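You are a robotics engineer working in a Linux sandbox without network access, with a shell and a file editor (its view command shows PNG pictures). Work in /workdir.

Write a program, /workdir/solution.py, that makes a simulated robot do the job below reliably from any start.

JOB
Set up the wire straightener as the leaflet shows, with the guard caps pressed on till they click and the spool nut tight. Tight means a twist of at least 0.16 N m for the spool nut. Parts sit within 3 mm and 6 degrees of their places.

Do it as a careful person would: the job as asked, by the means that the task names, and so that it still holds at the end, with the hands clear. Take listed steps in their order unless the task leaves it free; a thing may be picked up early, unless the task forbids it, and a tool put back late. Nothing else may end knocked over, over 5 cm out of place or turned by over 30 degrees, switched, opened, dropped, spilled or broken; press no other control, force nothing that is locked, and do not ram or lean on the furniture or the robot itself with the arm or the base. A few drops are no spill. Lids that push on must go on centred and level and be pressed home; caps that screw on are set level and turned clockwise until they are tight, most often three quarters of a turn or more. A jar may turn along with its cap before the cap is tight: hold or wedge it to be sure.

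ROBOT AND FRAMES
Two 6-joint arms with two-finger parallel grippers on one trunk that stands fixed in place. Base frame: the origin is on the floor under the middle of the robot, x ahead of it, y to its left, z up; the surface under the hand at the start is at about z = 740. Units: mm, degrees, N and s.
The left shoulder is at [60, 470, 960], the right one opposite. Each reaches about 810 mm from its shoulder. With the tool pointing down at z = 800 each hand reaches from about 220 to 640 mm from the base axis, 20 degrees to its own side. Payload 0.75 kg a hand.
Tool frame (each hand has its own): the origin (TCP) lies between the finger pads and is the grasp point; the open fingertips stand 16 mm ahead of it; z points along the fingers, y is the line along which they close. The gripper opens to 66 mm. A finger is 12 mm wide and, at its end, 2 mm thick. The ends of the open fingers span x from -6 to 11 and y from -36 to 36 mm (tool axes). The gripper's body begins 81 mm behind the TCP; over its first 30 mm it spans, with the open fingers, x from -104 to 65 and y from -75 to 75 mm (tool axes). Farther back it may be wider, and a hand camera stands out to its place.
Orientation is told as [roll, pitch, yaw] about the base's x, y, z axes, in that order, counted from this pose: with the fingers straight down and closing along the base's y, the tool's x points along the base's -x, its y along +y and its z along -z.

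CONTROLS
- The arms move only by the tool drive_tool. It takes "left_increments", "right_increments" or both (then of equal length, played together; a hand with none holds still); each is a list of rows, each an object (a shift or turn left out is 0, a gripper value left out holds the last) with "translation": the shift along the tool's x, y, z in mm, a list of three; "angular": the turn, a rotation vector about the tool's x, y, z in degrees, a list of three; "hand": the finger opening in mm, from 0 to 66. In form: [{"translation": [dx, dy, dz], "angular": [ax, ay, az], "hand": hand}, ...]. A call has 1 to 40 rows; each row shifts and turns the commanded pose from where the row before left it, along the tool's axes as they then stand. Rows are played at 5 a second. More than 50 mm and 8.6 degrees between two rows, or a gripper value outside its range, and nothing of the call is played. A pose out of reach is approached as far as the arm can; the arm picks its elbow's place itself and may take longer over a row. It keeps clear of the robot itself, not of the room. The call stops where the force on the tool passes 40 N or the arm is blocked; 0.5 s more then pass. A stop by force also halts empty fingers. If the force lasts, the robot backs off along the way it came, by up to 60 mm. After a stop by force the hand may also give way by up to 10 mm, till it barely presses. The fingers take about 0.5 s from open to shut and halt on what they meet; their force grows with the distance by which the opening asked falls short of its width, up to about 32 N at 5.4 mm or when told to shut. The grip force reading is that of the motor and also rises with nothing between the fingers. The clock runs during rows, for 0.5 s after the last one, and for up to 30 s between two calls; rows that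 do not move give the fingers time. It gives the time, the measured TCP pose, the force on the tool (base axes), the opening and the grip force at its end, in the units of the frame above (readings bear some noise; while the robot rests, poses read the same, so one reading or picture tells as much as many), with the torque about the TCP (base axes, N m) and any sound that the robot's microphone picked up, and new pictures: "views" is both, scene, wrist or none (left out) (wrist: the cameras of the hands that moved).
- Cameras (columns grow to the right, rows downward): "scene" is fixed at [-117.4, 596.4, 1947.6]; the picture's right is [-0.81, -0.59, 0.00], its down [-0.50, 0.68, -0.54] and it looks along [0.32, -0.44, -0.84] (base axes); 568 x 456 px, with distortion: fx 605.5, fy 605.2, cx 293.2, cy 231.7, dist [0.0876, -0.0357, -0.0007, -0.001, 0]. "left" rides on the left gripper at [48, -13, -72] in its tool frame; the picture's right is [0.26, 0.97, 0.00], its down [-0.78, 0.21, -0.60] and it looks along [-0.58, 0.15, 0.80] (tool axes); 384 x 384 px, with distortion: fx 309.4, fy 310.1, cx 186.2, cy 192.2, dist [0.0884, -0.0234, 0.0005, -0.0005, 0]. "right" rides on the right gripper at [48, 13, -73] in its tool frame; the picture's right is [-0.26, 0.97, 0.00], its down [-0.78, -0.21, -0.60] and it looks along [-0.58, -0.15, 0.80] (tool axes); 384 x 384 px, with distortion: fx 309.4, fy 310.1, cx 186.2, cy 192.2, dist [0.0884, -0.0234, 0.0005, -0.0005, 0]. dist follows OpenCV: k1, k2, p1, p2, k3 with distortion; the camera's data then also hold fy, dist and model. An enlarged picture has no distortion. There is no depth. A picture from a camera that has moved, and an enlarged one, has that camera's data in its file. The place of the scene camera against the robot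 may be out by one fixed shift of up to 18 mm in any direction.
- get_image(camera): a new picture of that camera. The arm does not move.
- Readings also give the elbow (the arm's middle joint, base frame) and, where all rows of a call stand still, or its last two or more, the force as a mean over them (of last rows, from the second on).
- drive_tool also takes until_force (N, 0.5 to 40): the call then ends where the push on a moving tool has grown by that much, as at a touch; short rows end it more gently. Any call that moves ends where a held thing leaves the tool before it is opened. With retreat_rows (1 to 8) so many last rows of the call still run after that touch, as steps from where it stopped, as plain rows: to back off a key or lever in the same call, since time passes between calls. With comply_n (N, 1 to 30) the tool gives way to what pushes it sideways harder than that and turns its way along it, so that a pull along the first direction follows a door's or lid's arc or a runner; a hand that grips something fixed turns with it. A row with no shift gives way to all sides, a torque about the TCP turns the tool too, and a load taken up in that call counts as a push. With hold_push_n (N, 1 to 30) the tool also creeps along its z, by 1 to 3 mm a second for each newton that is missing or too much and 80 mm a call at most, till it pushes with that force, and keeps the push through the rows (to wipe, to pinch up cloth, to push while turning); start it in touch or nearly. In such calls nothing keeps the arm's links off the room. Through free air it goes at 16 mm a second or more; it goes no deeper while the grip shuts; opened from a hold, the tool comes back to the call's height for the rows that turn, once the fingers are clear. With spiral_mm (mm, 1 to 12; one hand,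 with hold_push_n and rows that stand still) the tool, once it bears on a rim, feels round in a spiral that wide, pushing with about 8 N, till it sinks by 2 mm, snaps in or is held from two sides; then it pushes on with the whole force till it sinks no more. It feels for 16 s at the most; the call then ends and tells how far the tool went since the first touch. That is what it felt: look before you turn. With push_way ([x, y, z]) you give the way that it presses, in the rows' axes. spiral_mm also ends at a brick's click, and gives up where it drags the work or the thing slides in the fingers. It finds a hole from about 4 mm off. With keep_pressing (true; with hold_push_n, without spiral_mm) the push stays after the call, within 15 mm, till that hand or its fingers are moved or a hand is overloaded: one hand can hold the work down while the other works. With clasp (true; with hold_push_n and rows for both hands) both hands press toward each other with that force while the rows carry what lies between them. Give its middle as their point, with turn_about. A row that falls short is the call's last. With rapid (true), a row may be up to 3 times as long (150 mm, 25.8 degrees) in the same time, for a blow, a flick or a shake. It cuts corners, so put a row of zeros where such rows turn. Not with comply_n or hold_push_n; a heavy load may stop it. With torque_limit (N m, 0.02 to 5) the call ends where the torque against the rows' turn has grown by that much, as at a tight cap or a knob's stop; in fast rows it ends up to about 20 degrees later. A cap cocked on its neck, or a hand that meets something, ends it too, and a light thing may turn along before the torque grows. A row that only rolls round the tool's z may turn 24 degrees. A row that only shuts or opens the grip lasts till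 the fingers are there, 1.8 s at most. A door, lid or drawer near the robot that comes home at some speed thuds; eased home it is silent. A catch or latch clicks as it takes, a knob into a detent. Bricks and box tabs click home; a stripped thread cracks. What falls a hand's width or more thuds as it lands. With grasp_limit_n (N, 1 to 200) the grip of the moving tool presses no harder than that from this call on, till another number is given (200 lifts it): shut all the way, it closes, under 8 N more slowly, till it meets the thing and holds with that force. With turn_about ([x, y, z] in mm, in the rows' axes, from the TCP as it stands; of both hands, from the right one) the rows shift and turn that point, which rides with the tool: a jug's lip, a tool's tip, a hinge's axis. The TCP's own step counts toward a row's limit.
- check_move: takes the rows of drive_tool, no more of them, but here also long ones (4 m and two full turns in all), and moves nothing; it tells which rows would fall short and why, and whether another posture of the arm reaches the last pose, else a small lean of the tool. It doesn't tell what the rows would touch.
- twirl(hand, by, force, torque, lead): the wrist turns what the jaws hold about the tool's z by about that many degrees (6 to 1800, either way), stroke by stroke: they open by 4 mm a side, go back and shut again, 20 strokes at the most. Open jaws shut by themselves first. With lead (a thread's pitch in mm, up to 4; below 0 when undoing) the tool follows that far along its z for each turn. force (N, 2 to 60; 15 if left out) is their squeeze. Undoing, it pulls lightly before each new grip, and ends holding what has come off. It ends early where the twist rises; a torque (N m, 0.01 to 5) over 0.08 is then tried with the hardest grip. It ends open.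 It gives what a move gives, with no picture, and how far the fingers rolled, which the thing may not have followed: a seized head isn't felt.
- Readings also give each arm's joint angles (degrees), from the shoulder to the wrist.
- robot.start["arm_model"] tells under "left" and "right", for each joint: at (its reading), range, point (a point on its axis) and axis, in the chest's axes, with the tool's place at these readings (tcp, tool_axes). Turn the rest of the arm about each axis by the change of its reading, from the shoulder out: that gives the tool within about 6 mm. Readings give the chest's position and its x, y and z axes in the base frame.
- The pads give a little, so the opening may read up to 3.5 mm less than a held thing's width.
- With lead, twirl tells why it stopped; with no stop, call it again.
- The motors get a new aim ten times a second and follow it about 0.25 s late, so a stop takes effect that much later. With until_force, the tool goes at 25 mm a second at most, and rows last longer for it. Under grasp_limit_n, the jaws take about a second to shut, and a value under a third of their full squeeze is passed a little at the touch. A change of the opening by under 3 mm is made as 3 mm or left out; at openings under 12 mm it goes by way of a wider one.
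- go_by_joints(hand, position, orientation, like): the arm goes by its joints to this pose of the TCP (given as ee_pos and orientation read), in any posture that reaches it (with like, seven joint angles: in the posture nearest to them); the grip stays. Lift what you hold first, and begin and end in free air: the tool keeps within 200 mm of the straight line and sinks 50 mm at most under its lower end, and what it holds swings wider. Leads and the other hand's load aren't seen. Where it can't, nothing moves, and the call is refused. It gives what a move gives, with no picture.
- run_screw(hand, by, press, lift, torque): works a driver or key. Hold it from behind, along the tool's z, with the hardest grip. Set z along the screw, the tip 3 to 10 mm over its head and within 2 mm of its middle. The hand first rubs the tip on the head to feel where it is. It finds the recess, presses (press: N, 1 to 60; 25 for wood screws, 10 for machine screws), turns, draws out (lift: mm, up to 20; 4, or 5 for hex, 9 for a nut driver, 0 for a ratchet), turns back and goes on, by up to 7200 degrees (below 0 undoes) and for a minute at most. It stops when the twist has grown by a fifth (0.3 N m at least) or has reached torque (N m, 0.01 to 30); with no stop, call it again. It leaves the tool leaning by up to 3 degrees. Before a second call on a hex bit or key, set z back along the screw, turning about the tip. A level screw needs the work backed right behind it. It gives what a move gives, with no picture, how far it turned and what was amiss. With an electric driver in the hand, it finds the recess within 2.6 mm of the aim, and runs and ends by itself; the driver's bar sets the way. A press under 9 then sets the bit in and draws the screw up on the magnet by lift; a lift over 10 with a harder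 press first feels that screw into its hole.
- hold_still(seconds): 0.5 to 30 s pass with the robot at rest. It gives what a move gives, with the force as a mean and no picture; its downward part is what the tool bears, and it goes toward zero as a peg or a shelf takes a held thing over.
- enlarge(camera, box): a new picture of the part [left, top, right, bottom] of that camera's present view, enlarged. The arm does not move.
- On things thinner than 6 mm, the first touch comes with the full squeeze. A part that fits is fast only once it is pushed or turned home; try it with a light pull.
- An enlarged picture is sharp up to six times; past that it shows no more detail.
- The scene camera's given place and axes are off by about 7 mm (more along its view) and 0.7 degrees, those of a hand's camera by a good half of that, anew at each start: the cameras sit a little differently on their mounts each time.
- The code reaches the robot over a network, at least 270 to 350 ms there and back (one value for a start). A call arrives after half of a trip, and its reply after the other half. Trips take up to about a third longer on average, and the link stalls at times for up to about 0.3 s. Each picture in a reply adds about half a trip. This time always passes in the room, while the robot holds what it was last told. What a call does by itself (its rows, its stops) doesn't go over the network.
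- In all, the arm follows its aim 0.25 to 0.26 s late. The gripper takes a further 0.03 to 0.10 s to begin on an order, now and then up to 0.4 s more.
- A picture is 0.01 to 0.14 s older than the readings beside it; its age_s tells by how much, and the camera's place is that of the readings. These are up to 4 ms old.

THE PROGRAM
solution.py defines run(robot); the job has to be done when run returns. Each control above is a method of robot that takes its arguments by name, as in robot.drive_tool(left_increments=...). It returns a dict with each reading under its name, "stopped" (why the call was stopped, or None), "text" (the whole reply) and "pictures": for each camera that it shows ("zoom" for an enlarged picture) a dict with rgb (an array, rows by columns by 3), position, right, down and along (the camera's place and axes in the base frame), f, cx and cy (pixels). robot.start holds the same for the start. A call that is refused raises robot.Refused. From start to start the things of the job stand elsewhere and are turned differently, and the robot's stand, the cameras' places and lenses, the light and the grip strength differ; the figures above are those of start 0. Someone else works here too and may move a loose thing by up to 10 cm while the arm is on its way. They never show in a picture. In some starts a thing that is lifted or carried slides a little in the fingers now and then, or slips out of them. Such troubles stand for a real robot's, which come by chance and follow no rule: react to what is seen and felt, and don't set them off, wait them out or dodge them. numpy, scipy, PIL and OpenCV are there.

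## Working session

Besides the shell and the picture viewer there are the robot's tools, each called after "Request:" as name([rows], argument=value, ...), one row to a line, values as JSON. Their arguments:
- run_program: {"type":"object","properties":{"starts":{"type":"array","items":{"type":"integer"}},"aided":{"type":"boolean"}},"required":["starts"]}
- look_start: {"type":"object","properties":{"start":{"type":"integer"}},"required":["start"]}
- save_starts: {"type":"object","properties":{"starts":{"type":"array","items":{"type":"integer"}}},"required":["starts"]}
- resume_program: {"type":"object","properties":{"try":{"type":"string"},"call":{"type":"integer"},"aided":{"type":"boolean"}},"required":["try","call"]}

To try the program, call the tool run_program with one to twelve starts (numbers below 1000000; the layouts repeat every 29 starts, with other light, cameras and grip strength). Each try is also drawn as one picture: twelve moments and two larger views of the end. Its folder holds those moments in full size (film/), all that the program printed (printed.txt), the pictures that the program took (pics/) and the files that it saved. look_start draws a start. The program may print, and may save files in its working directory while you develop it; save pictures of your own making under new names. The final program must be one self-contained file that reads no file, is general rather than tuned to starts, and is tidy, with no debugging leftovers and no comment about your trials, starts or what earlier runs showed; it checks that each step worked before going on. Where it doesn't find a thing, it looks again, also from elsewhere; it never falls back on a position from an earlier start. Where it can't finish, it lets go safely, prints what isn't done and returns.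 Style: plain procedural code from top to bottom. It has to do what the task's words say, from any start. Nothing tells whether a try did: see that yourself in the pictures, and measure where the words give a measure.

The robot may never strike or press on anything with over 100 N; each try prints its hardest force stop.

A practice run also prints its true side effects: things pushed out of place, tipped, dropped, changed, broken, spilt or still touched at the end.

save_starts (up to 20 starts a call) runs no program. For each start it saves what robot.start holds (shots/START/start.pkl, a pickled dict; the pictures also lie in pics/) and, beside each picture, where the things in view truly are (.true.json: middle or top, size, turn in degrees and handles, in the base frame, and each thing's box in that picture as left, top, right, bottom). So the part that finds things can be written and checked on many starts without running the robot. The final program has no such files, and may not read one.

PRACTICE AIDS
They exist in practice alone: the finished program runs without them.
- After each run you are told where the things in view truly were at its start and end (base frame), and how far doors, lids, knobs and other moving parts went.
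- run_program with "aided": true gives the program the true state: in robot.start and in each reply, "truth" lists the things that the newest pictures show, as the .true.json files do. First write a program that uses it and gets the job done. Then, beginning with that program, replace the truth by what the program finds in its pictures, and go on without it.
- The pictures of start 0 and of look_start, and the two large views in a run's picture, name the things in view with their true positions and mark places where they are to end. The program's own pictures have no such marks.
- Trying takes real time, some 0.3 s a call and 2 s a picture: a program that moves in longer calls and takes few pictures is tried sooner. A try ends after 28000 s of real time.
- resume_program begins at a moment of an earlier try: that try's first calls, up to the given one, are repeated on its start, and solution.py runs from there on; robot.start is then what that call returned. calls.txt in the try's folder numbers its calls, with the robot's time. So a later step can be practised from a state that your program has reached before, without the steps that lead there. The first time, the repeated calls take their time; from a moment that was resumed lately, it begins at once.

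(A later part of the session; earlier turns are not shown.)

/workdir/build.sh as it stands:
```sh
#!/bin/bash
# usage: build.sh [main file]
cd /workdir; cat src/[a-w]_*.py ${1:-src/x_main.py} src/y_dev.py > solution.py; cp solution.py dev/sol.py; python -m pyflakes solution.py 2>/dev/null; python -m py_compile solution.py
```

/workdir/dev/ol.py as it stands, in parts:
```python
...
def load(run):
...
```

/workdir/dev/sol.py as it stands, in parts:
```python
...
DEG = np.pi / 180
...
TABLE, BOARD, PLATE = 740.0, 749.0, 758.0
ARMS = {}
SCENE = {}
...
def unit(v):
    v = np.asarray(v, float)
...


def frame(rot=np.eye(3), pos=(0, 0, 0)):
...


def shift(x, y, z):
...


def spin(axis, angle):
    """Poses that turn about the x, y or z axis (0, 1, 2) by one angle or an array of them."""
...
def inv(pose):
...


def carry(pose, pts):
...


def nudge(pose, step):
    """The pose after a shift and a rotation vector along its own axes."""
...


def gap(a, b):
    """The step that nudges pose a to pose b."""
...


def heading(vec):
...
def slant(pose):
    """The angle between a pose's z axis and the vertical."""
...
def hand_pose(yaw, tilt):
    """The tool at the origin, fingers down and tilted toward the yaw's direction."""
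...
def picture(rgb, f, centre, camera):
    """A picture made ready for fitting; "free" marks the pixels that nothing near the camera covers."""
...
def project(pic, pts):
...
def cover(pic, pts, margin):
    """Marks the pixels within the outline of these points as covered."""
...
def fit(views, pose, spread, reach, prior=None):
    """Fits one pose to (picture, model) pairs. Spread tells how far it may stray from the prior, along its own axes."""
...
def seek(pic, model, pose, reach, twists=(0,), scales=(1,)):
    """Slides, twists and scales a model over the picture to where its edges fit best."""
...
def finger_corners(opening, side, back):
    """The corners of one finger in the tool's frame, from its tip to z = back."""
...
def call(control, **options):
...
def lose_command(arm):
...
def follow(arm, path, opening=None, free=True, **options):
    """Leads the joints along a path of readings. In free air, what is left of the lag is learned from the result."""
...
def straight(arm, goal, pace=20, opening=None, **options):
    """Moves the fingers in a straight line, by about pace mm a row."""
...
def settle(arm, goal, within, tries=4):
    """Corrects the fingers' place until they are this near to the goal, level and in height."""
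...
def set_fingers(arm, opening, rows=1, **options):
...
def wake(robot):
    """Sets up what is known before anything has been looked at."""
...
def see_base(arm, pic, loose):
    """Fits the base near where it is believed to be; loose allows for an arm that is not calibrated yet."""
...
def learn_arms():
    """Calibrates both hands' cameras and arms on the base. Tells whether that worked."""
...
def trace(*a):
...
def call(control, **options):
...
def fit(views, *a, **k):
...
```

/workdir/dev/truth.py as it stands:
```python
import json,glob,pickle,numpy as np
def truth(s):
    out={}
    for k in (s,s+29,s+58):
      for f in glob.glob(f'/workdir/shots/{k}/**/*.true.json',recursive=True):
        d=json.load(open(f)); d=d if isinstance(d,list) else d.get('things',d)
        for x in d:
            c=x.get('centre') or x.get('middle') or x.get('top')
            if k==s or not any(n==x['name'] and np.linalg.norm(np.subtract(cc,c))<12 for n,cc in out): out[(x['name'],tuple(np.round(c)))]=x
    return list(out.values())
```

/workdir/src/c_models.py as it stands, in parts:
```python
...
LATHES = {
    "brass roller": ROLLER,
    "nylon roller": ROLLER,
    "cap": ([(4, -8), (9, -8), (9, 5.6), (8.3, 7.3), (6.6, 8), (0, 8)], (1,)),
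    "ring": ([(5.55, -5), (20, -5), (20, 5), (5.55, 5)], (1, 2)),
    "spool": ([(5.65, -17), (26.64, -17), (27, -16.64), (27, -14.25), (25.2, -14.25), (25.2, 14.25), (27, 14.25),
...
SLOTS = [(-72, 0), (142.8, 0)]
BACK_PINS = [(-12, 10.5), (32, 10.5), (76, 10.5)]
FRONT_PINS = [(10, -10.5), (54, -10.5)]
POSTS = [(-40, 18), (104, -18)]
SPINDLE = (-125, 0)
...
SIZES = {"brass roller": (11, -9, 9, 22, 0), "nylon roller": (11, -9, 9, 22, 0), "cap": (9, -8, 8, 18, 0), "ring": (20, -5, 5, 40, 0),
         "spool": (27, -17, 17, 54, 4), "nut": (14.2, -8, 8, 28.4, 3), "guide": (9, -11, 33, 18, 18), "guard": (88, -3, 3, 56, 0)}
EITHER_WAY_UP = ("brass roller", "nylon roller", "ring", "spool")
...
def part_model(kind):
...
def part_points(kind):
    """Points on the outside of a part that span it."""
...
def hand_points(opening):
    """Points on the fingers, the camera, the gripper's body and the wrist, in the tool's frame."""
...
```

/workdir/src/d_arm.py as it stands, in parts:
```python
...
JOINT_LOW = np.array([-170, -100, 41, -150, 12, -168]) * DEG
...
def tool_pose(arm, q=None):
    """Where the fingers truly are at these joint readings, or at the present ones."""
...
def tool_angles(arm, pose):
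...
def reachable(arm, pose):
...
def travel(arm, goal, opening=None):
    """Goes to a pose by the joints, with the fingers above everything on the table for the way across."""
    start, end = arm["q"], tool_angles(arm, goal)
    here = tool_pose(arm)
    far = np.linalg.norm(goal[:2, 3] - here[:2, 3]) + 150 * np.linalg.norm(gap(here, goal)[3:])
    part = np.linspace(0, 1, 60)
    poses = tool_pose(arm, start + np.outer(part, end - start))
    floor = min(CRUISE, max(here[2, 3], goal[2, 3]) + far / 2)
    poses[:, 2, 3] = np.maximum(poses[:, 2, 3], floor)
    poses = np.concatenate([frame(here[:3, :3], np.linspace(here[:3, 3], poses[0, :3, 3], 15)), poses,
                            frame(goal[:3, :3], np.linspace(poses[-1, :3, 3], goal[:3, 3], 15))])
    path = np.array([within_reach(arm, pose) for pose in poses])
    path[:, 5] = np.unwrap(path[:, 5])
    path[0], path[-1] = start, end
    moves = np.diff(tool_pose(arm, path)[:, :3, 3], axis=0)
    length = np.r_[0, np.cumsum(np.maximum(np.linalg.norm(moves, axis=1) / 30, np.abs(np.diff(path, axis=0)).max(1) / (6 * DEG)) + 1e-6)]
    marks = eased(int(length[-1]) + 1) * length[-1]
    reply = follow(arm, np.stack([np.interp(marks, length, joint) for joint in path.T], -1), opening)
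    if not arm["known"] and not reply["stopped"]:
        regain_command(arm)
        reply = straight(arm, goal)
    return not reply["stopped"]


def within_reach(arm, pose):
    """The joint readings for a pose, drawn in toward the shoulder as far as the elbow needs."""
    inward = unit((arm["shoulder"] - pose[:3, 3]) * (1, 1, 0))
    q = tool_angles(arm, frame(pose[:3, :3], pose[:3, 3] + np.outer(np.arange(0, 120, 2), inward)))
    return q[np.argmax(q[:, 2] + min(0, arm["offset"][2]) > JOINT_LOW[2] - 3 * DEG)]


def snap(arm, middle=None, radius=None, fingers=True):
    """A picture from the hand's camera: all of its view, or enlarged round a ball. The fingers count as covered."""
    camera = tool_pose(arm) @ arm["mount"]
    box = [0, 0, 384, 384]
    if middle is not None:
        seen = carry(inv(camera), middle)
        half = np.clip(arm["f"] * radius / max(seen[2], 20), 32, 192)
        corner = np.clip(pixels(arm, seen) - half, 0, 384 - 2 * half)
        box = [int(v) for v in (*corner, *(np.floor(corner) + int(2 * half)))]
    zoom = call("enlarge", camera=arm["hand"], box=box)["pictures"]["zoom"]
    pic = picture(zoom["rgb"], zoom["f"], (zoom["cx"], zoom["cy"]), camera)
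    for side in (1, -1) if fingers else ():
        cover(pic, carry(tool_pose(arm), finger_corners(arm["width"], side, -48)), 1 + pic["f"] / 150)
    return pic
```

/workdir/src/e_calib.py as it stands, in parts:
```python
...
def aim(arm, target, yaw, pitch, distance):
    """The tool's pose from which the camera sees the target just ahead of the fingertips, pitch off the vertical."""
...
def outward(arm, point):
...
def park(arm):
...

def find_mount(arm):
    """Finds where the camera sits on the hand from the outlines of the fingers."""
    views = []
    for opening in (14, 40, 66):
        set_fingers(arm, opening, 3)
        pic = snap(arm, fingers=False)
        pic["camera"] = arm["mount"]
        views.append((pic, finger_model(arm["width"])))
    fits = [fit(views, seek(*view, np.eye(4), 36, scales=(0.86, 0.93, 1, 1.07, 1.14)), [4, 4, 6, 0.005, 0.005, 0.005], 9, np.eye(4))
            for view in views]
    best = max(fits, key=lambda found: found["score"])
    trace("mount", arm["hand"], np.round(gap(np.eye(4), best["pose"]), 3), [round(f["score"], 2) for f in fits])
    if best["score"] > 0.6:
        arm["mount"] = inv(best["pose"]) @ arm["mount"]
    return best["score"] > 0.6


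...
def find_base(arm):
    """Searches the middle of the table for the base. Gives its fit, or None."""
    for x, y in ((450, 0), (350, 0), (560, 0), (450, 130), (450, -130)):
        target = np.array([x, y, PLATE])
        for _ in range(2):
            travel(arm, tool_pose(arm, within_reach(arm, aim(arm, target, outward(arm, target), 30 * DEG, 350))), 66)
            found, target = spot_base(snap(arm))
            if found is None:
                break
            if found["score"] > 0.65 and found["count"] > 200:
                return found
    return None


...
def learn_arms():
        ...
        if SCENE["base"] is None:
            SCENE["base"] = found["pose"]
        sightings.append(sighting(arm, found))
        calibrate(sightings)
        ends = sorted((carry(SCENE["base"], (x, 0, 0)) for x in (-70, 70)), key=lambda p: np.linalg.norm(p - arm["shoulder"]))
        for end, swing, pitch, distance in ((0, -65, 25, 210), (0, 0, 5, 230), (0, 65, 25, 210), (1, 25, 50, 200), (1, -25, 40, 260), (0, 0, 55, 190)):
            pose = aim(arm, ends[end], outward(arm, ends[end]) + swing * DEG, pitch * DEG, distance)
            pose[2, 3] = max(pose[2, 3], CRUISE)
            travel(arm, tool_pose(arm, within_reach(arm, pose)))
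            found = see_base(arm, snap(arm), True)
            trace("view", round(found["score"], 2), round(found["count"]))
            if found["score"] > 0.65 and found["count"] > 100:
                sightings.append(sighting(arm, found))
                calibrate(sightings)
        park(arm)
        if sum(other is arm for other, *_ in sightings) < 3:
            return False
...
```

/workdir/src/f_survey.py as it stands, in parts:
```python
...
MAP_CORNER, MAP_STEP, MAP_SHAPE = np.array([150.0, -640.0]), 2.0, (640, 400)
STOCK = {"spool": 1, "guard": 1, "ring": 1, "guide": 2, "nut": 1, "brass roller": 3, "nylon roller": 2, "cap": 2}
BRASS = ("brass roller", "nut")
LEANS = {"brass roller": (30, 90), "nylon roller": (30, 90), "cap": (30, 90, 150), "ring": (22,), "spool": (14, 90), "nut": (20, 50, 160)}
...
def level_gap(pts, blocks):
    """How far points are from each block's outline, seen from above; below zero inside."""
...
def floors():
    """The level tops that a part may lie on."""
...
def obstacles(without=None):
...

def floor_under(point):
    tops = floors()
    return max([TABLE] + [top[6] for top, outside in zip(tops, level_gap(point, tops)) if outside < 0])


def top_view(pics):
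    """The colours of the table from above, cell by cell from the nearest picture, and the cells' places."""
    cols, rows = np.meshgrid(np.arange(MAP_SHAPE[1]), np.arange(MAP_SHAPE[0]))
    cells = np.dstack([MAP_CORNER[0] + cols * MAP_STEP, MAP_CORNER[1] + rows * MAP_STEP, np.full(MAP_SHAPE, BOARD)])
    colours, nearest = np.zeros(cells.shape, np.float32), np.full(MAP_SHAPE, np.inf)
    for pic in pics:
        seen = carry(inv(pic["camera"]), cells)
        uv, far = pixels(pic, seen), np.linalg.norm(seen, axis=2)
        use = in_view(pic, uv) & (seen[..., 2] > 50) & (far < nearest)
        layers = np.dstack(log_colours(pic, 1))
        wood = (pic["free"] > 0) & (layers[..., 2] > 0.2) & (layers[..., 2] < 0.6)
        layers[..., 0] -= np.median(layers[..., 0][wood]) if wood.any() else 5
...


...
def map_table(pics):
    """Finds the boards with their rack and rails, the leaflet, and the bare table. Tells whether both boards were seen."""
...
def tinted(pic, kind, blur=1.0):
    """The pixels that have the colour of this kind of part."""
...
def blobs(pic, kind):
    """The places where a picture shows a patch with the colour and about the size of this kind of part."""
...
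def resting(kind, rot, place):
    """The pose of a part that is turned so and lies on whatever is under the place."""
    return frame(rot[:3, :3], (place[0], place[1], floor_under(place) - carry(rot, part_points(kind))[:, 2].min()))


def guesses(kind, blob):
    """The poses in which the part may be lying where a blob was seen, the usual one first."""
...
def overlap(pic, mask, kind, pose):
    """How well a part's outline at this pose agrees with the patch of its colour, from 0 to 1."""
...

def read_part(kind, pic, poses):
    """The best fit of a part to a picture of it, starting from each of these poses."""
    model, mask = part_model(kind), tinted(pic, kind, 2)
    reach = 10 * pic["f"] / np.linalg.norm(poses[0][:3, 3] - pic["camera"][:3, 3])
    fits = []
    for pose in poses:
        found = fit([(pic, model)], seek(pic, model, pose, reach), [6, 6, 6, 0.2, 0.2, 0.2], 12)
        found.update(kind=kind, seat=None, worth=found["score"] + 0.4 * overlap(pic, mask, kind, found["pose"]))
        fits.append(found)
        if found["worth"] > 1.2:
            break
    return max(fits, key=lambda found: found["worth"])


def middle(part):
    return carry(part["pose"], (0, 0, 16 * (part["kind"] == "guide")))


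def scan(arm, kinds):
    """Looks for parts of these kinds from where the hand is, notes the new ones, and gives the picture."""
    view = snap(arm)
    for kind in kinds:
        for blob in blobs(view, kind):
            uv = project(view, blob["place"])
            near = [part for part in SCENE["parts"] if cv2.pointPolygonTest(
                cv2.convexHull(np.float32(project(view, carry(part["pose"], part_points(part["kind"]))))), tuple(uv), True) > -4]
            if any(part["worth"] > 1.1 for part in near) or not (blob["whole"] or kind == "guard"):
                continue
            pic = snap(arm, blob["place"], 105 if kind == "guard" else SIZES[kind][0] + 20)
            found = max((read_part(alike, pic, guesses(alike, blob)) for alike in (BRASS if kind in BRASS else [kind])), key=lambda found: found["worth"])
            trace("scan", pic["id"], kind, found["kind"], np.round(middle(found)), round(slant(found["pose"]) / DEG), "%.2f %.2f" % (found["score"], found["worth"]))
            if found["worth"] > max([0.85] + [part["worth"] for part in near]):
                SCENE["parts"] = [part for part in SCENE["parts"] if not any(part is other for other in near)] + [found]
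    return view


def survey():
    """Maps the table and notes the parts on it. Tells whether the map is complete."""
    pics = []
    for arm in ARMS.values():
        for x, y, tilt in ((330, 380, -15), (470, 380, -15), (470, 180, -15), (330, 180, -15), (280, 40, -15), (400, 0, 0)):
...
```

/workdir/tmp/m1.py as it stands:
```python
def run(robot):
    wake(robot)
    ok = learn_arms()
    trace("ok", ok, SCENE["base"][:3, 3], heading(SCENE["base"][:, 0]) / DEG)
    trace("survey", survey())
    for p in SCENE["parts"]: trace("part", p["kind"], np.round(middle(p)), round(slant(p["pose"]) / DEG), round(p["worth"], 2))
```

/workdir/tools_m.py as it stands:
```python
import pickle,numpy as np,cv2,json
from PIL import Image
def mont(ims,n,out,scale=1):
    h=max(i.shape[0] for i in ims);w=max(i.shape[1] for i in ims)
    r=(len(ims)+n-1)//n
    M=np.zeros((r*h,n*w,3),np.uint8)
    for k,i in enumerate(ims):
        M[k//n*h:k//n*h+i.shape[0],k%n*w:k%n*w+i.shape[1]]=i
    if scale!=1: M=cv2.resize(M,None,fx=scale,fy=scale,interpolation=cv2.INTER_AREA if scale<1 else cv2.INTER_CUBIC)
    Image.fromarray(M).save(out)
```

```bash
cd /workdir; python - <<'E'
s=open('src/c_models.py').read()
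s=s.replace("(8.3, 7.3), (6.6, 8), (0, 8)], (1,))","(8.3, 7.3), (7, 8), (0, 8)], (1, 4))")
open('src/c_models.py','w').write(s)

s=open('src/f_survey.py').read()
i=s.index('def read_part(')
s=s[:i]+'''def read_part(kind, pic, poses):
    """The best fit of a part to a picture of it, starting from each of these poses. Level poses are preferred."""
    model, mask = part_model(kind), tinted(pic, kind, 2)
    reach = (20 if kind == "spool" else 10) * pic["f"] / np.linalg.norm(poses[0][:3, 3] - pic["camera"][:3, 3])
    fits = []
    for pose in poses:
        level = np.abs(pose[2, :3]).max() > 0.999
        found = fit([(pic, model)], seek(pic, model, pose, reach), np.r_[6, 6, 6, 0.012 + 0.2 * (np.abs(pose[2, :3]) if level else np.ones(3))], 12)
        found["worth"] = found["score"] + 0.2 * overlap(pic, mask, kind, found["pose"]) + 0.2 * np.log(np.clip(found["count"], 1, 150) / 100) + 0.15 * level
        fits.append(found)
        if len(fits) > 1 and max(found["worth"] for found in fits) > SURE:
            break
    best = max(fits, key=lambda found: found["worth"])
    pose = best["pose"]
    if kind in LATHES and abs(pose[2, 2]) < 0.999:
        pose = pose @ spin(2, heading(pose[2]))
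    return {"kind": kind, "pose": pose, "worth": best["worth"], "seat": None}


def middle(part):
    return carry(part["pose"], (0, 0, 16 * (part["kind"] == "guide")))


def forget(parts):
    SCENE["parts"] = [part for part in SCENE["parts"] if not any(part is other for other in parts)]


def loose_parts(kind):
    """The known parts of a kind that are not in place yet, the surest first."""
    return sorted((part for part in SCENE["parts"] if part["kind"] == kind and part["seat"] is None), key=lambda part: -part["worth"])


def scan(arm, kinds, wanted):
    """Looks for new parts of these kinds, at the places that are wanted, from where the hand is. Gives the picture."""
    view = snap(arm)
    for kind in kinds:
        for blob in blobs(view, kind):
            uv = tuple(project(view, blob["place"]))
            outlines = [cv2.convexHull(np.float32(project(view, carry(part["pose"], part_points(part["kind"]))))) for part in SCENE["parts"]]
            near = [part for part, outline in zip(SCENE["parts"], outlines) if cv2.pointPolygonTest(outline, uv, True) > -5]
            if any(part["worth"] > SURE - 0.08 for part in near) or not wanted(blob["place"]) or not (blob["whole"] or kind == "guard"):
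                continue
            pic = snap(arm, blob["place"], SIZES[kind][0] * 1.2 + 18)
            part = max((read_part(alike, pic, guesses(alike, blob)) for alike in (BRASS if kind in BRASS else [kind])), key=lambda part: part["worth"])
            trace("scan", pic["id"], kind, part["kind"], np.round(middle(part)), round(slant(part["pose"]) / DEG), "%.2f" % part["worth"])
            if part["worth"] > max([LIKELY] + [other["worth"] for other in near]):
                forget(near)
                SCENE["parts"].append(part)
    return view


def survey():
    """Maps the table and notes the parts on and round the boards. Tells whether the map is complete."""
    pics = []
    for arm, kinds in zip(ARMS.values(), (("spool", "ring", "guide", "nut", "cap"), ("guard", "brass roller", "nylon roller"))):
        for x, y, tilt in ((330, 380, -15), (470, 380, -15), (470, 180, -15), (330, 180, -15), (280, 40, -15), (400, 0, 0)):
            travel(arm, within_reach(arm, shift(x, y * arm["side"], 1000) @ hand_pose(0, tilt * DEG)), 66)
            pics.append(scan(arm, kinds, lambda place: y > 100 < place[1] * arm["side"] and place[0] < SCENE["base"][0, 3] + 230))
        park(arm)
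    return map_table(pics)


def search(kind, near):
    """Looks over the table, outward from a place, until a loose part of this kind is known. Gives it, or None."""
    xs = SCENE["boards"][0][0, 3] + np.array([-130, 0, 130])
    targets = sorted((np.array([x, y, BOARD]) for x in xs for y in range(-480, 481, 160)), key=lambda p: np.linalg.norm(p - near))
    for target, pitch in [(near, 25)] + [(target, pitch) for pitch in (20, 42) for target in targets]:
        if loose_parts(kind):
            break
        arm = take_turn(ARMS["left" if target[1] > 0 else "right"])
        travel(arm, within_reach(arm, aim(arm, target, outward(arm, target), pitch * DEG, 290)), 66)
        scan(arm, [kind], lambda place: level_gap(place, [b for b in SCENE["fixtures"] if b[6] > 800]).min() > 0)
    return (loose_parts(kind) or [None])[0]
'''
s=s.replace('STOCK = {"spool": 1, "guard": 1, "ring": 1, "guide": 2, "nut": 1, "brass roller": 3, "nylon roller": 2, "cap": 2}\n','LIKELY, SURE = 0.88, 1.13\n')
s=s.replace('''def floor_under(point):''','''def headroom(poses, opening, blocks):
    """How much room the hand has to spare at each pose. Farther from the fingertips it needs more."""
    hand = hand_points(opening)
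    pts = np.float32(poses[:, :3, :3] @ hand.T + poses[:, :3, 3:]).transpose(0, 2, 1)
    room = 2 * (pts[..., 2] - TABLE)
    for one in blocks:
        low = pts[..., 2] < one[6] + 20
        room[low] = np.minimum(room[low], np.maximum(level_gap(pts[low], [one])[:, 0], 2 * (pts[low][:, 2] - one[6])))
    return (room / (1 + 0.035 * (16.3 - hand[:, 2]))).min(1) - 1.5


def floor_under(point):''')
open('src/f_survey.py','w').write(s)

s=open('src/d_arm.py').read()
s=s.replace('''    poses = np.concatenate([frame(here''','''    poses[1:-1] = [within_reach(arm, pose) for pose in poses[1:-1]]
    poses = np.concatenate([frame(here''')
s=s.replace("    path = np.array([within_reach(arm, pose) for pose in poses])\n","    path = tool_angles(arm, poses)\n")
a=s.index('def within_reach'); b=s.index('def snap')
s=s[:a]+'''def within_reach(arm, pose):
    """A pose drawn in toward the shoulder as far as the elbow and the tall things in the room need."""
    inward = unit((arm["shoulder"] - pose[:3, 3]) * (1, 1, 0))
    poses = frame(pose[:3, :3], pose[:3, 3] + np.outer(np.arange(0, 150, 5), inward))
    bent = tool_angles(arm, poses)[:, 2] + min(0, arm["offset"][2]) > JOINT_LOW[2] - 3 * DEG
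    tall = [one for one in SCENE["fixtures"] if one[6] > 800 and level_gap(pose[:3, 3], [one]) < 200]
    return poses[np.argmax(2 * bent + (headroom(poses, 66, tall) > 3))]


'''+s[b:]
open('src/d_arm.py','w').write(s)

s=open('src/e_calib.py').read()
s=s.replace("tool_pose(arm, within_reach(arm, aim(arm, target, outward(arm, target), 30 * DEG, 350)))","within_reach(arm, aim(arm, target, outward(arm, target), 30 * DEG, 350))")
s=s.replace("tool_pose(arm, within_reach(arm, pose))","within_reach(arm, pose)")
s=s.replace('''def find_mount(arm):''','''def take_turn(arm):
    """Parks the other arm, if it is out over the table's middle, and gives this one."""
    for other in ARMS.values():
        if other is not arm and other["read"][1, 3] * other["side"] < 330:
            park(other)
    return arm


def find_mount(arm):''')
open('src/e_calib.py','w').write(s)
E
cat > src/g_plan.py <<'E'


# ---------------------------------------------------------------- planning how to carry a part
# A grip is the tool's pose in a part's frame: one of the part's symmetries, then a hold.
# Costs add up the risks of a carry: a straight elbow, little room, a steep tilt, a shallow hold.

PAD = 2.75
FINGER_GAP = 3.5
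# how far above its seat a part meets its peg or slot, and the heights from which it may slide down by itself
ENTRY = {"guide": (11, [0]), "brass roller": (17.9, [0, 4, 8]), "nylon roller": (17.9, [0, 4, 8]), "guard": (16, [0, 5]),
         "cap": (10, [0]), "ring": (59, [0, 10, 20, 32]), "spool": (49, [0, 10, 20]), "nut": (15, [0])}


def symmetries(kind):
    turns = spin(2, np.arange(0, 360, 12 if kind in LATHES else 180) * DEG)
    return np.concatenate([turns, spin(0, np.pi) @ turns]) if kind in EITHER_WAY_UP else turns


def holds(kind):
    """The holds on a part, with its width and a cost for each."""
    _, low, _, width, height = SIZES[kind]
    if kind == "guard":
        places = [(shift(x, 0, 0), lean, width, abs(x) / 25 + abs(lean) / 5) for x in (-36, -18, 0, 18, 36) for lean in (-12, -8, 0, 8, 12)]
    elif kind == "guide":
        places = [(shift(0, 0, height) @ spin(2, np.pi / 2), 0, 8, 0), (shift(0, 0, height), 0, width, 0.3)]
    else:
        places = [(shift(0, 0, height), 0, width, 0)]
    tilts = np.arange(-180, 180, 6) if kind != "guard" else np.arange(-36, 37, 6)
    options = [(place @ spin(0, lean * DEG) @ hand_pose(0, tilt * DEG) @ shift(-PAD, 0, depth - 16.3), across, cost + shallow)
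               for place, lean, across, cost in places for tilt in tilts for depth, shallow in ((1.5, 2.5), (4, 0.7), (7.5, 0))]
    return [np.array(column) for column in zip(*options)]


def grip_costs(arm, part, pose, rise, options):
    """What each hold costs on a part at this pose, with room to rise from there, and the best symmetry for it."""
    frames, widths, own = options
    poses = pose @ symmetries(part["kind"])[:, None] @ frames
    costs = np.full(poses.shape[:2], np.inf)
    usable = poses[..., 2, 2] < -0.55
    usable[usable] = reachable(arm, poses[usable]) & reachable(arm, shift(0, 0, rise) @ poses[usable])
    blocks = [one for one in obstacles(part) if level_gap(pose[:3, 3], [one]) < (260 if one[6] > 800 else 150)]
    for width in np.unique(widths):
        use = usable & (widths == width)
        if use.any():
            q = tool_angles(arm, poses[use]) / DEG
            spare = headroom(poses[use], min(66, width + 2 * FINGER_GAP), blocks)
            costs[use] = (np.where(spare > 0, 4 / (1 + np.abs(spare)), np.inf) + np.maximum(0, (64 - q[:, 2]) / 14) ** 2
                          + ((np.pi - slant(poses[use])) / (40 * DEG)) ** 2 + (q[:, 3] / 60) ** 2 + (q[:, 5] / 150) ** 2)
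    return costs.min(0) + own / 2, costs.argmin(0)


def grounded(part):
    """A loose part's pose, moved up or down onto the nearest height at which such a part can rest."""
    lowest = carry(part["pose"], part_points(part["kind"]))[:, 2].min()
    levels = np.array([TABLE, BOARD, PLATE] + {"guard": [761], "guide": [751]}.get(part["kind"], []))
    return shift(0, 0, (levels - lowest)[np.abs(levels - lowest).argmin()] * (lowest < 764)) @ part["pose"]


def stopovers(part):
    """Poses in which a part can be set down on the bare table, to be taken again in another way or by the other hand."""
    kind, spots = part["kind"], SCENE["spots"]
    spots = spots[level_gap(spots, obstacles(part)).min(1) > SIZES[kind][0] + 22]
    far = np.linalg.norm(spots[:, None] - [arm["shoulder"] for arm in ARMS.values()], axis=2)
    chosen = []
    for rank in (far.max(1), np.abs(far.min(1) - 500) + np.linalg.norm(spots - part["pose"][:3, 3], axis=1) / 3):
        for _ in range(4):
            chosen.append(spots[np.argmin(rank + sum(999 * (np.linalg.norm(spots - spot, axis=1) < 55) for spot in chosen))])
    yaws = np.arange(0, 180 if kind in EITHER_WAY_UP + ("guard",) else 360, 60) * DEG
    rots = [np.eye(4)] * (kind in LATHES)
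    if kind in ("guard", "guide") or slant(part["pose"]) > 1 and (kind not in EITHER_WAY_UP or slant(part["pose"]) < 2.1):
        rots += list(spin(2, yaws) @ spin(1, np.pi / 2 * (kind != "guard")))
    return [resting(kind, rot, spot) for spot in chosen for rot in rots]


def plan(part, seat, doubt):
    """The first carry on the cheapest way to a seat, or None. Doubt shuffles the costs, to try other holds."""
    kind, base = part["kind"], SCENE["base"]
    options = holds(kind)
    entry, lifts = ENTRY[kind]
    stations = [{"pose": grounded(part), "seat": None, "lift": 0}] + [{"pose": base @ seat, "seat": seat, "lift": lift} for lift in lifts]
    goals = np.arange(1, len(stations))
    for more in (False, True):
        if more:
            slots = [shift(x, y, 0) for x, y in SLOTS if kind == "guide" and not taken(shift(x, y, 0), part)]
            stations += [{"pose": base @ slot, "seat": slot, "lift": 0} for slot in slots]
            stations += [{"pose": pose, "seat": None, "lift": 0} for pose in stopovers(part)]
        for station in stations:
            if "costs" not in station:
                rise = 30 if station["seat"] is None else entry + 15 - station["lift"]
                both = [grip_costs(arm, part, shift(0, 0, station["lift"]) @ station["pose"], rise, options) for arm in ARMS.values()]
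                station["costs"], station["turns"] = (np.concatenate(column) for column in zip(*both))
                station["costs"] += station["lift"] / (entry / 2) + doubt
        costs = np.array([station["costs"] for station in stations])
        steps = 3 + np.array([(row + costs).min(1) for row in costs])
        left = np.where(np.isin(np.arange(len(stations)), goals), 0, np.inf)
        for _ in range(3):
            left = np.minimum(left, (steps + left).min(1))
        stop = 1 + np.argmin((steps[0] + left)[1:])
        if steps[0, stop] + left[stop] < 13:
            break
    total = steps[0, stop] + left[stop]
    if np.isinf(total):
        return None
    choice = np.argmin(costs[0] + costs[stop])
    hand, hold = divmod(choice, len(options[0]))
    grip, put = (symmetries(kind)[stations[k]["turns"][choice]] @ options[0][hold] for k in (0, stop))
    return dict(stations[stop], arm=list(ARMS.values())[hand], grip=grip, put=put, width=options[1][hold], cost=total)


def taken(seat, part):
    """Whether another part is on this seat."""
    return any(other is not part and other["seat"] is not None and np.allclose(other["seat"], seat) for other in SCENE["parts"])
E
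cat > tmp/steps.py <<'E'
STEPS = ([("guide", shift(x, y, 0)) for x, y in SLOTS] + [("brass roller", shift(x, y, 21.8)) for x, y in BACK_PINS]
         + [("nylon roller", shift(x, y, 21.8)) for x, y in FRONT_PINS] + [("guard", shift(32, 0, 35.2))]
         + [("cap", shift(x, y, 46.2)) for x, y in POSTS] + [(kind, shift(*SPINDLE, z)) for kind, z in (("ring", 5), ("spool", 27), ("nut", 52))])
E
cat > dev/pl.py <<'E'
from ol import *
exec(open('tmp/steps.py').read())
KIND={'brake ring':'ring','wire spool':'spool','roller guard':'guard','wire guide':'guide','spool nut':'nut','guard cap':'cap','brass roller':'brass roller','nylon roller':'nylon roller'}
def dry(s):
    D=load(f'011_start{s}'); SCENE['parts']=[p for p in SCENE['parts'] if p['worth']>.95]; out=[]
    for p in SCENE['parts']:
        if p['kind'] in LATHES and slant(p['pose'])<12*DEG: p['pose']=shift(*p['pose'][:3,3])
    steps=list(STEPS); steps[:2]=sorted(steps[:2],key=lambda st:-np.linalg.norm((SCENE['base']@st[1])[:3,3]-ARMS['left']['shoulder']))
    for kind,seat in steps:
        L=loose_parts(kind)
        if not L: out.append(kind+' none'); continue
        p=L[0]; txt=kind[:4]+'%d:'%(slant(p['pose'])/DEG); t=time.time()
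        for k in range(4):
            m=plan(p,seat,0)
            if m is None: txt+=' FAIL'; break
            a,b=p['pose']@m['grip'],m['pose']@m['put']
            txt+=' %s(%.0f t%d>%d%s)'%(m['arm']['hand'][0],m['cost'],180-slant(a)/DEG,180-slant(b)/DEG,' +%d'%m['lift'] if m['lift'] else '')
            p['pose']=m['pose']
            if m['seat'] is not None and np.allclose(m['seat'],seat): break
        p['pose']=SCENE['base']@seat; p['seat']=seat; out.append(txt+(' %.0fs'%(time.time()-t) if time.time()-t>2 else ''))
    print(s,' | '.join(out))
for s in sys.argv[1:]: dry(int(s))
E
./build.sh tmp/m1.py; ./py dev/pl.py 8 2 23 25 6 17
```

```text
8 guid0: l(12 t6>6) r(7 t24>24) | guid0: l(5 t5>6) | bras0: FAIL 6s | bras0: r(5 t6>6) 3s | bras90: r(12 t38>54 +8) 3s | nylo0: r(7 t6>6 +8) 3s | nylo31: r(7 t15>29) 3s | guar4: r(4 t7>6) | cap0: l(5 t6>6) | cap0: l(9 t36>36) | ring23: l(6 t10>18 +10) 3s | spool none | nut0: l(4 t0>0)
2 guid0: l(10 t29>30) | guid0: l(5 t5>6) | bras0: r(5 t6>6) 2s | bras0: r(5 t0>0) | bras0: r(5 t0>0) | nylo90: r(11 t36>54) | nylo0: r(6 t0>0 +4) 2s | guar1: r(4 t1>0) | cap65: l(8 t29>35) | cap none | ring27: l(6 t10>24 +10) 2s | spoo13: l(4 t7>6) | nut0: l(4 t0>0)
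23 guid0: l(11 t17>18) r(6 t24>24) | guid0: l(5 t17>18) | bras90: r(11 t42>47) | bras0: r(8 t18>18) | bras0: r(6 t24>24) | nylo0: r(7 t11>11 +4) | nylo89: r(14 t36>54) 9s | guar0: r(8 t10>9) | cap0: l(7 t24>24) | cap0: FAIL | ring0: l(7 t6>6) | spoo13: l(4 t17>30) | nut47: l(6 t17>30)
25 guid0: l(7 t29>29) | guid0: l(5 t0>0) | bras0: r(8 t29>29) | bras0: r(6 t18>18) | bras0: r(6 t11>11) | nylo0: r(9 t29>29 +4) | nylo90: r(14 t41>47 +8) 8s | guar0: r(6 t23>24) | cap0: l(8 t24>24) | cap90: l(12 t36>54) | ring18: l(8 t17>36 +32) | spoo0: l(7 t36>36 +10) | nut0: l(8 t36>36)
6 guid1: FAIL | guid0: l(5 t24>24) | bras90: r(18 t24>12) r(10 t42>47) 4s | bras0: r(6 t24>24) | bras0: r(5 t11>11) | nylo0: r(8 t24>24 +8) | nylo0: r(8 t18>18 +8) | guar0: r(11 t21>21) | cap0: l(7 t30>30) | cap0: l(10 t36>36) | ring0: l(8 t18>18 +10) | spoo12: l(4 t14>18) | nut53: l(8 t22>42)
17 guid1: FAIL | guid0: l(10 t36>35) | bras0: r(9 t29>29) | bras0: r(9 t36>36) | bras89: r(12 t38>54 +8) | nylo0: r(12 t36>36 +8) | nylo0: r(13 t42>42 +8) | guar0: FAIL | cap178: l(21 t42>48) l(10 t42>48) 4s | cap177: l(24 t41>48) r(13 t37>54) 4s | ring22: l(10 t25>47 +10) | spoo0: l(5 t24>24) | nut48: l(6 t13>36)
```

```bash
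cd /workdir; sed -i 's/for depth, shallow in ((1.5, 2.5), (4, 0.7), (7.5, 0))\]/for depth, shallow in depths]/; s/^    options = \[(place @ spin(0, lean/    depths = ((-1.5, 4), (1.5, 2.5), (4, 0.7), (7.5, 0))[kind != "guide":]\n&/' src/g_plan.py; ./build.sh tmp/m1.py; cat > tmp/p.py <<'E'
from ol import *
for s,kind,i in ((8,'brass roller',0),(23,'cap',1)):
    D=load(f'011_start{s}'); p=loose_parts(kind)[i]; print(p['pose'][:3,3], slant(p['pose'])/DEG, grounded(p)[2,3], floor_under(p['pose'][:3,3]), np.sort(level_gap(p['pose'][:3,3],obstacles(p)))[:3])
E
./py tmp/p.py;  ./py dev/pl.py 6 | cut -c1-100
```

```text
[ 356.28 -350.93  752.48] 10.055254969165619 750.6842613974842 749.0 [-77.28  40.15  81.74]
[502.74 133.6  750.27] 1.2647506231529786 748.1962816078083 749.0 [ -2.73  97.72 104.36]
6 guid1: l(30 t54>36) r(15 t42>48) 3s | guid0: l(5 t24>24) | bras90: r(18 t24>12) r(10 t42>47) 5s | 
```

```bash
cd /workdir; python - <<'E'
s=open('src/f_survey.py').read()
a=s.index('def floor_under'); b=s.index('def top_view')
s=s[:a]+'''def floor_gap(kind, pose):
    """How far a part at this pose is above whatever is under it."""
    pts, tops = carry(pose, part_points(kind)), floors()
    return (pts[:, 2] - np.where(level_gap(pts, tops) < -4, [top[6] for top in tops], TABLE).max(1)).min()


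'''+s[b:]
s=s.replace('''    return frame(rot[:3, :3], (place[0], place[1], floor_under(place) - carry(rot, part_points(kind))[:, 2].min()))''',
'''    pose = frame(rot[:3, :3], place)
    return shift(0, 0, -floor_gap(kind, pose)) @ pose''')
open('src/f_survey.py','w').write(s)
s=open('src/g_plan.py').read()
a=s.index('def grounded'); b=s.index('def stopovers')
s=s[:a]+'''def grounded(part):
    """A loose part's pose, moved up or down onto what it lies on, unless something holds it higher."""
    above = floor_gap(part["kind"], part["pose"])
    return shift(0, 0, -above * (above < 8)) @ part["pose"]


'''+s[b:]
open('src/g_plan.py','w').write(s)
E
cat > src/h_act.py <<'E'


# ---------------------------------------------------------------- taking, carrying and placing

def raised(pose, height):
    return shift(0, 0, height) @ pose


def miss(arm, goal):
    """How far the fingers are from a goal: level, and above it."""
    off = tool_pose(arm)[:3, 3] - goal[:3, 3]
    return np.hypot(off[0], off[1]), off[2]


def examine(arm, part):
    """Reads a loose part's pose from close by. Tells whether it is still about where it was."""
    kind = part["kind"]
    pic = snap(arm, middle(part), SIZES[kind][0] * 1.2 + 14)
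    others = guesses(kind, {"place": middle(part)}) if kind in LATHES else []
    found = read_part(kind, pic, [part["pose"]] + others)
    trace("examine", pic["id"], kind, "%.2f" % found["worth"], np.round(middle(found) - middle(part), 1), round(slant(found["pose"]) / DEG), "gap %.1f" % floor_gap(kind, found["pose"]))
    if found["worth"] > LIKELY:
        part.update(found)
    return found["worth"] > LIKELY


def approach(part, seat, tries):
    """Brings a hand over a part and plans its carry from what is seen there. Gives the plan, or None."""
    doubt = SCENE["dice"].random(2 * len(holds(part["kind"])[0])) * min(tries, 3)
    for look in range(3):
        move = plan(part, seat, doubt)
        if move is None:
            trace("no plan")
            return None
        arm, over = take_turn(move["arm"]), raised(part["pose"] @ move["grip"], 28)
        step = gap(tool_pose(arm), over)
        trace("plan", arm["hand"], "%.1f" % move["cost"], "tilt %.0f > %.0f" % tuple(180 - slant(p) / DEG for p in (over, move["pose"] @ move["put"])), "lift", move["lift"], "seat" if move["seat"] is not None else np.round(move["pose"][:3, 3]))
        if look and np.linalg.norm(step[:3]) < 16 and np.linalg.norm(step[3:]) < 20 * DEG:
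            return move
        travel(arm, over, 66)
        if not examine(arm, part):
            forget([part])
            return None
    return move


def take(arm, part, move):
    """Closes the fingers on a part and lifts it. Gives its pose in the tool's frame, or None."""
    grip, opening = part["pose"] @ move["grip"], move["width"] + 2 * FINGER_GAP
    tips = carry(grip, finger_corners(opening, 1, 16.3))[:, 2].min()
    clear = raised(grip, np.clip(carry(part["pose"], part_points(part["kind"]))[:, 2].max() + 4 - tips, 4, 24))
    straight(arm, clear, opening=opening)
    settle(arm, clear, (1.3, 3))
    straight(arm, grip, pace=6, free=False)
    settle(arm, grip, (1.3, 1.3), 2)
    aside, above = miss(arm, grip)
    held = inv(tool_pose(arm)) @ part["pose"]
    held[1, 3] = inv(move["grip"])[1, 3]
    set_fingers(arm, 0, 2)
    trace("take %.1f %.1f width %.1f" % (aside, above, arm["width"] - move["width"]))
    if not holding(arm, move):
        let_go(arm, opening)
        return None
    straight(arm, raised(grip, 30), pace=8, free=False)
    return held if holding(arm, move) else None


def holding(arm, move):
    return -3.6 < arm["width"] - move["width"] < 1.5


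def let_go(arm, opening, rise=28):
    set_fingers(arm, opening, 2)
    straight(arm, raised(tool_pose(arm), rise), pace=8, free=False)


def see_held(arm, kind, held):
    """Where the held part is in the tool's frame, as the camera shows it, or None."""
    tool, model = tool_pose(arm), part_model(kind)
    pic = snap(arm, middle({"kind": kind, "pose": tool @ held}), SIZES[kind][0] * 1.2 + (16 if kind == "guide" else 8))
    found = fit([(pic, model)], tool @ held, [1, 1, 1, 0.03, 0.03, 0.03], pic["f"] / 60)
    if found["score"] < 0.7:
        starts = [seek(pic, model, tool @ nudge(np.eye(4), (0, 0, 0, 0, twist * DEG, 0)) @ shift(0, 0, 0) @ held, pic["f"] / 14) for twist in (0,)]
        found = max([found] + [fit([(pic, model)], start, [3, 3, 3, 0.15, 0.15, 0.15], 12) for start in starts], key=lambda one: one["score"])
    trace("held", pic["id"], "%.2f" % found["score"], np.round((inv(tool) @ found["pose"] - held)[:3, 3], 1), np.round(held[:3, :3] @ gap(tool @ held, found["pose"])[3:] / DEG, 1))
    return inv(tool) @ found["pose"] if found["score"] > 0.5 else None


def move_base(pose):
    """Notes a new pose of the base, and of all that is on it."""
    SCENE["base"] = pose
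    for part in SCENE["parts"]:
        if part["seat"] is not None:
            part["pose"] = pose @ part["seat"]


def check_base(arm, part=None):
    """Fits the base anew from where the hand is, looking past the parts. Tells whether it was seen."""
    pic = snap(arm)
    for other in SCENE["parts"]:
        if other is part or other["seat"] is not None and other["kind"] != "guard":
            cover(pic, carry(other["pose"], part_points(other["kind"])), 3)
    found = see_base(arm, pic, False)
    trace("base", pic["id"], "%.2f %.0f" % (found["score"], found["count"]), np.round(gap(SCENE["base"], found["pose"]) / np.r_[1, 1, 1, DEG, DEG, DEG], 1))
    if found["score"] > 0.55 and found["count"] > 30:
        move_base(found["pose"])
    return found["score"] > 0.55 and found["count"] > 30


def find_peg(arm, goal, entry):
    """Lowers a held part until it has gone over its peg or into its slot, feeling round for it if need be."""
    ready = raised(goal, entry + 3)
    straight(arm, ready, pace=6)
    settle(arm, ready, (0.6, 1.5))
    trace("ready", np.round(tool_pose(arm)[:3, 3] - ready[:3, 3], 1))
    for radius in (0, 0, 0.8, 1.6, 2.4):
        angles = np.linspace(0, 2 * np.pi, 12 if radius else 2)
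        poses = frame(pos=np.c_[radius * np.cos(angles), radius * np.sin(angles), np.full(len(angles), entry - 4.5)]) @ goal
        reply = follow(arm, tool_angles(arm, poses), free=False)
        trace("feel", radius, np.round(tool_pose(arm)[:3, 3] - raised(goal, entry)[:3, 3], 1), arm["force"])
        if miss(arm, goal)[1] < entry - 2.5 or reply["stopped"]:
            break
    return miss(arm, goal)[1] < entry - 2.5


def press_home(arm, goal):
    for push in (6, 12, 18, 24):
        reply = straight(arm, raised(goal, -push), pace=6, free=False)
        trace("press", push, np.round(tool_pose(arm)[:3, 3] - goal[:3, 3], 1), arm["force"], [l for l in reply["text"].split("\n") if "sound" in l or "click" in l], list(reply)[-8:] if push == 6 else "")
        if "click" in reply["text"] or reply["stopped"]:
            break
    straight(arm, tool_pose(arm), free=False)


def screw_home(arm, goal):
    for _ in range(3):
        reply = call("twirl", hand=arm["hand"], by=720, force=15, torque=0.25, lead=1.5)
        trace("twirl", np.round(tool_pose(arm)[:3, 3] - goal[:3, 3], 1), reply["text"][:400].replace("\n", " | "))
        if reply["stopped"]:
            break
    lose_command(arm)


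def put_on(arm, part, move, held):
    """Carries a held part to its seat and lets it go there. Tells whether it went on."""
    kind, seat = part["kind"], move["seat"]
    entry = ENTRY[kind][0]
    turned = seat @ move["put"] @ inv(move["grip"])
    travel(arm, raised(SCENE["base"] @ turned @ inv(held), entry + 15))
    for attempt in range(3):
        held = see_held(arm, kind, held) if holding(arm, move) else None
        if held is None:
            return False
        part["pose"] = tool_pose(arm) @ held
        check_base(arm, part)
        goal = SCENE["base"] @ turned @ inv(held)
        if find_peg(arm, goal, entry):
            break
        straight(arm, raised(goal, entry + 15), pace=6)
    else:
        return False
    if kind == "nut":
        screw_home(arm, goal)
    else:
        straight(arm, raised(goal, move["lift"]), pace=5, free=False)
        trace("down", np.round(tool_pose(arm)[:3, 3] - raised(goal, move["lift"])[:3, 3], 1), arm["force"])
    if kind == "cap":
        press_home(arm, goal)
    let_go(arm, move["width"] + 2 * FINGER_GAP)
    part.update(seat=seat, pose=SCENE["base"] @ seat)
    return True


def set_down(arm, part, move, held):
    """Carries a held part to a stopover on the table and lets it go there."""
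    pose = move["pose"] @ move["put"] @ inv(move["grip"])
    goal = pose @ inv(held)
    travel(arm, raised(goal, 20))
    straight(arm, raised(goal, 6), pace=6)
    straight(arm, raised(goal, -1.5), pace=3, free=False)
    part["pose"] = tool_pose(arm) @ held
    trace("set down", np.round(tool_pose(arm)[:3, 3] - goal[:3, 3], 1))
    let_go(arm, move["width"] + 2 * FINGER_GAP)


def in_place(arm, part):
    """Looks whether a part sits on its seat."""
    set_fingers(arm, 66)
    pic = snap(arm, middle(part), SIZES[part["kind"]][0] * 1.2 + 14)
    found = fit([(pic, part_model(part["kind"]))], part["pose"], [1, 1, 3, 0.02, 0.02, 0.02], pic["f"] / 40)
    trace("placed", pic["id"], "%.2f" % found["score"], np.round(gap(part["pose"], found["pose"]) / np.r_[1, 1, 1, DEG, DEG, DEG], 1))
    return True


def install(kind, seat):
    """Brings a part of this kind onto a seat. Tells whether that worked."""
    tries, last = 0, SCENE["boards"][kind in ("guard", "brass roller", "nylon roller")][:3, 3]
    part = None
    for _ in range(6):
        part = part or search(kind, last)
        if part is None:
            return False
        last = middle(part)
        move = approach(part, seat, tries)
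        held = move and take(move["arm"], part, move)
        if held is None:
            part, tries = None, tries + 1
            continue
        arm = move["arm"]
        if move["seat"] is None:
            set_down(arm, part, move, held)
        elif not put_on(arm, part, move, held):
            return False
        elif in_place(arm, part) and np.allclose(move["seat"], seat):
            return True
    return False
E
cat tmp/steps.py > tmp/m1.py; cat >> tmp/m1.py <<'E'
def run(robot):
    wake(robot)
    SCENE["dice"] = np.random.default_rng(0)
    ok = learn_arms()
    trace("survey", ok, survey())
    steps = list(STEPS); steps[:2] = sorted(steps[:2], key=lambda st: -np.linalg.norm((SCENE['base'] @ st[1])[:3, 3] - ARMS['left']['shoulder']))
    for kind, seat in steps:
        trace("=====", kind, seat[:3, 3])
        if not install(kind, seat):
            trace("FAILED", kind)
            for arm in ARMS.values():
                if arm["width"] < 60 and arm["read"][2, 3] < 900:
                    travel(arm, shift(330, 500 * arm["side"], 775) @ hand_pose(0, 0)); let_go(arm, 66)
    for arm in ARMS.values(): park(arm)
E
./build.sh tmp/m1.py; ./py dev/pl.py 8 23| cut -c1-300
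```

```text
8 guid0: l(12 t5>6) r(7 t24>24) | guid0: l(5 t5>6) | bras0: r(5 t11>11) 3s | bras0: r(5 t6>6) 3s | bras90: r(12 t38>54 +8) 3s | nylo0: r(7 t6>6 +8) 3s | nylo31: r(7 t15>29) 3s | guar4: r(4 t7>6) | cap0: l(5 t6>6) | cap0: l(9 t36>36) | ring23: l(6 t10>18 +10) 3s | spool none | nut0: l(4 t0>0)
23 guid0: l(11 t17>18) r(6 t24>24) | guid0: l(5 t17>18) | bras90: r(11 t42>47) | bras0: r(8 t18>18) | bras0: r(6 t24>24) | nylo0: r(7 t11>11 +4) | nylo89: r(14 t36>54) 9s | guar0: r(8 t8>7) | cap0: l(7 t24>24) | cap0: l(11 t6>6) r(6 t18>18) 2s | ring0: l(7 t6>6) | spoo13: l(4 t17>30) | nut47: l(6 t1
```

Request:
run_program(starts=[21,14])

```text
start 21: the program ran to its end; ended at 61 s after 33 calls; force stops 0; side effects: none; picture: runs/012_start21/film.png
truly, at the start (base frame, mm): straightener base middle [364.0, -1.0, 779.0], turned -85.0 degrees; brake ring middle [378.0, 229.0, 754.0], turned -116.0 degrees; wire spool middle [490.0, 362.0, 766.0], turned 21.0 degrees; brass roller middle [368.0, -243.0, 758.0], turned -180.0 degrees; nylon roller middle [309.0, -225.0, 758.0], turned 65.0 degrees; brass roller middle [370.0, -323.0, 758.0], turned -97.0 degrees; nylon roller middle [411.0, -296.0, 758.0], turned -10.0 degrees; brass roller middle [284.0, -412.0, 758.0], turned -43.0 degrees; roller guard middle [469.0, -335.0, 764.0], turned -97.0 degrees; wire guide middle [320.0, 290.0, 773.0], turned -90.0 degrees; wire guide middle [320.0, 225.0, 773.0], turned -90.0 degrees; spool nut middle [293.0, 446.0, 748.0], turned -11.0 degrees; guard cap middle [510.0, 199.0, 757.0], turned 44.0 degrees; guard cap middle [526.0, 244.0, 748.0], turned -28.0 degrees; spool board middle [395.0, 310.0, 751.0], turned -90.0 degrees; roller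 board middle [389.0, -326.0, 750.0], turned -97.0 degrees
truly, at the end (base frame, mm): straightener base middle [364.0, -1.0, 779.0], turned -85.0 degrees; brake ring middle [378.0, 229.0, 754.0], turned -116.0 degrees; wire spool middle [490.0, 362.0, 766.0], turned 21.0 degrees; brass roller middle [368.0, -243.0, 758.0], turned -180.0 degrees; nylon roller middle [309.0, -225.0, 758.0], turned 65.0 degrees; brass roller middle [370.0, -323.0, 758.0], turned -97.0 degrees; nylon roller middle [411.0, -296.0, 758.0], turned -10.0 degrees; brass roller middle [284.0, -412.0, 758.0], turned -43.0 degrees; roller guard middle [469.0, -335.0, 764.0], turned -97.0 degrees; wire guide middle [320.0, 290.0, 773.0], turned -90.0 degrees; wire guide middle [320.0, 225.0, 773.0], turned -90.0 degrees; spool nut middle [293.0, 446.0, 748.0], turned -11.0 degrees; guard cap middle [510.0, 199.0, 757.0], turned 44.0 degrees; guard cap middle [526.0, 244.0, 748.0], turned -28.0 degrees; roller board middle [389.0, -326.0, 750.0], turned -97.0 degrees; spool board middle [395.0, 310.0, 751.0], turned -90.0 degrees
in <lambda>
    pics.append(scan(arm, kinds, lambda place: y > 100 < place[1] * arm["side"] and place[0] < SCENE["base"][0, 3] + 230))
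                                                                                               ~~~~~~~~~~~~~^^^^^^
TypeError: 'NoneType' object is not subscriptable

start 14: the program ran to its end; ended at 838 s after 454 calls; force stops 1, the hardest at 40 N; side effects: none; picture: runs/012_start14/film.png
truly, at the start (base frame, mm): straightener base middle [422.0, -7.0, 779.0], turned -109.0 degrees; brake ring middle [464.0, 203.0, 754.0], turned 6.0 degrees; wire spool middle [594.0, 373.0, 766.0], turned -18.0 degrees; brass roller middle [454.0, -208.0, 758.0], turned -15.0 degrees; nylon roller middle [451.0, -406.0, 758.0], turned -16.0 degrees; brass roller middle [494.0, -301.0, 758.0], turned 73.0 degrees; nylon roller middle [400.0, -455.0, 749.0], turned -17.0 degrees; brass roller middle [400.0, -219.0, 758.0], turned 91.0 degrees; roller guard middle [575.0, -320.0, 764.0], turned -90.0 degrees; wire guide middle [420.0, 290.0, 773.0], turned -90.0 degrees; wire guide middle [420.0, 225.0, 773.0], turned -90.0 degrees; spool nut middle [468.0, 444.0, 748.0], turned 113.0 degrees; guard cap middle [500.0, 258.0, 757.0], turned 171.0 degrees; guard cap middle [495.0, 355.0, 757.0], turned -109.0 degrees; spool board middle [495.0, 310.0, 751.0], turned -90.0 degrees; roller board middle [495.0, -320.0, 750.0], turned -90.0 degrees
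truly, at the end (base frame, mm): straightener base middle [422.0, -7.0, 779.0], turned -109.0 degrees; brake ring middle [463.0, 111.0, 764.0], turned -43.0 degrees; wire spool middle [462.0, 111.0, 786.0], turned -82.0 degrees; nylon roller middle [409.0, -13.0, 781.0], turned 48.0 degrees; nylon roller middle [395.0, -55.0, 781.0], turned -31.0 degrees; roller guard middle [412.0, -37.0, 794.0], turned -109.0 degrees; wire guide middle [375.0, -142.0, 769.0], turned -110.0 degrees; wire guide middle [446.0, 61.0, 769.0], turned -109.0 degrees; spool nut middle [463.0, 111.0, 819.0], turned -174.0 degrees; guard cap middle [371.0, -100.0, 806.0], turned -119.0 degrees; guard cap middle [452.0, 25.0, 806.0], turned -120.0 degrees; spool board middle [494.0, 311.0, 751.0], turned -90.0 degrees; roller board middle [495.0, -320.0, 750.0], turned -90.0 degrees
```

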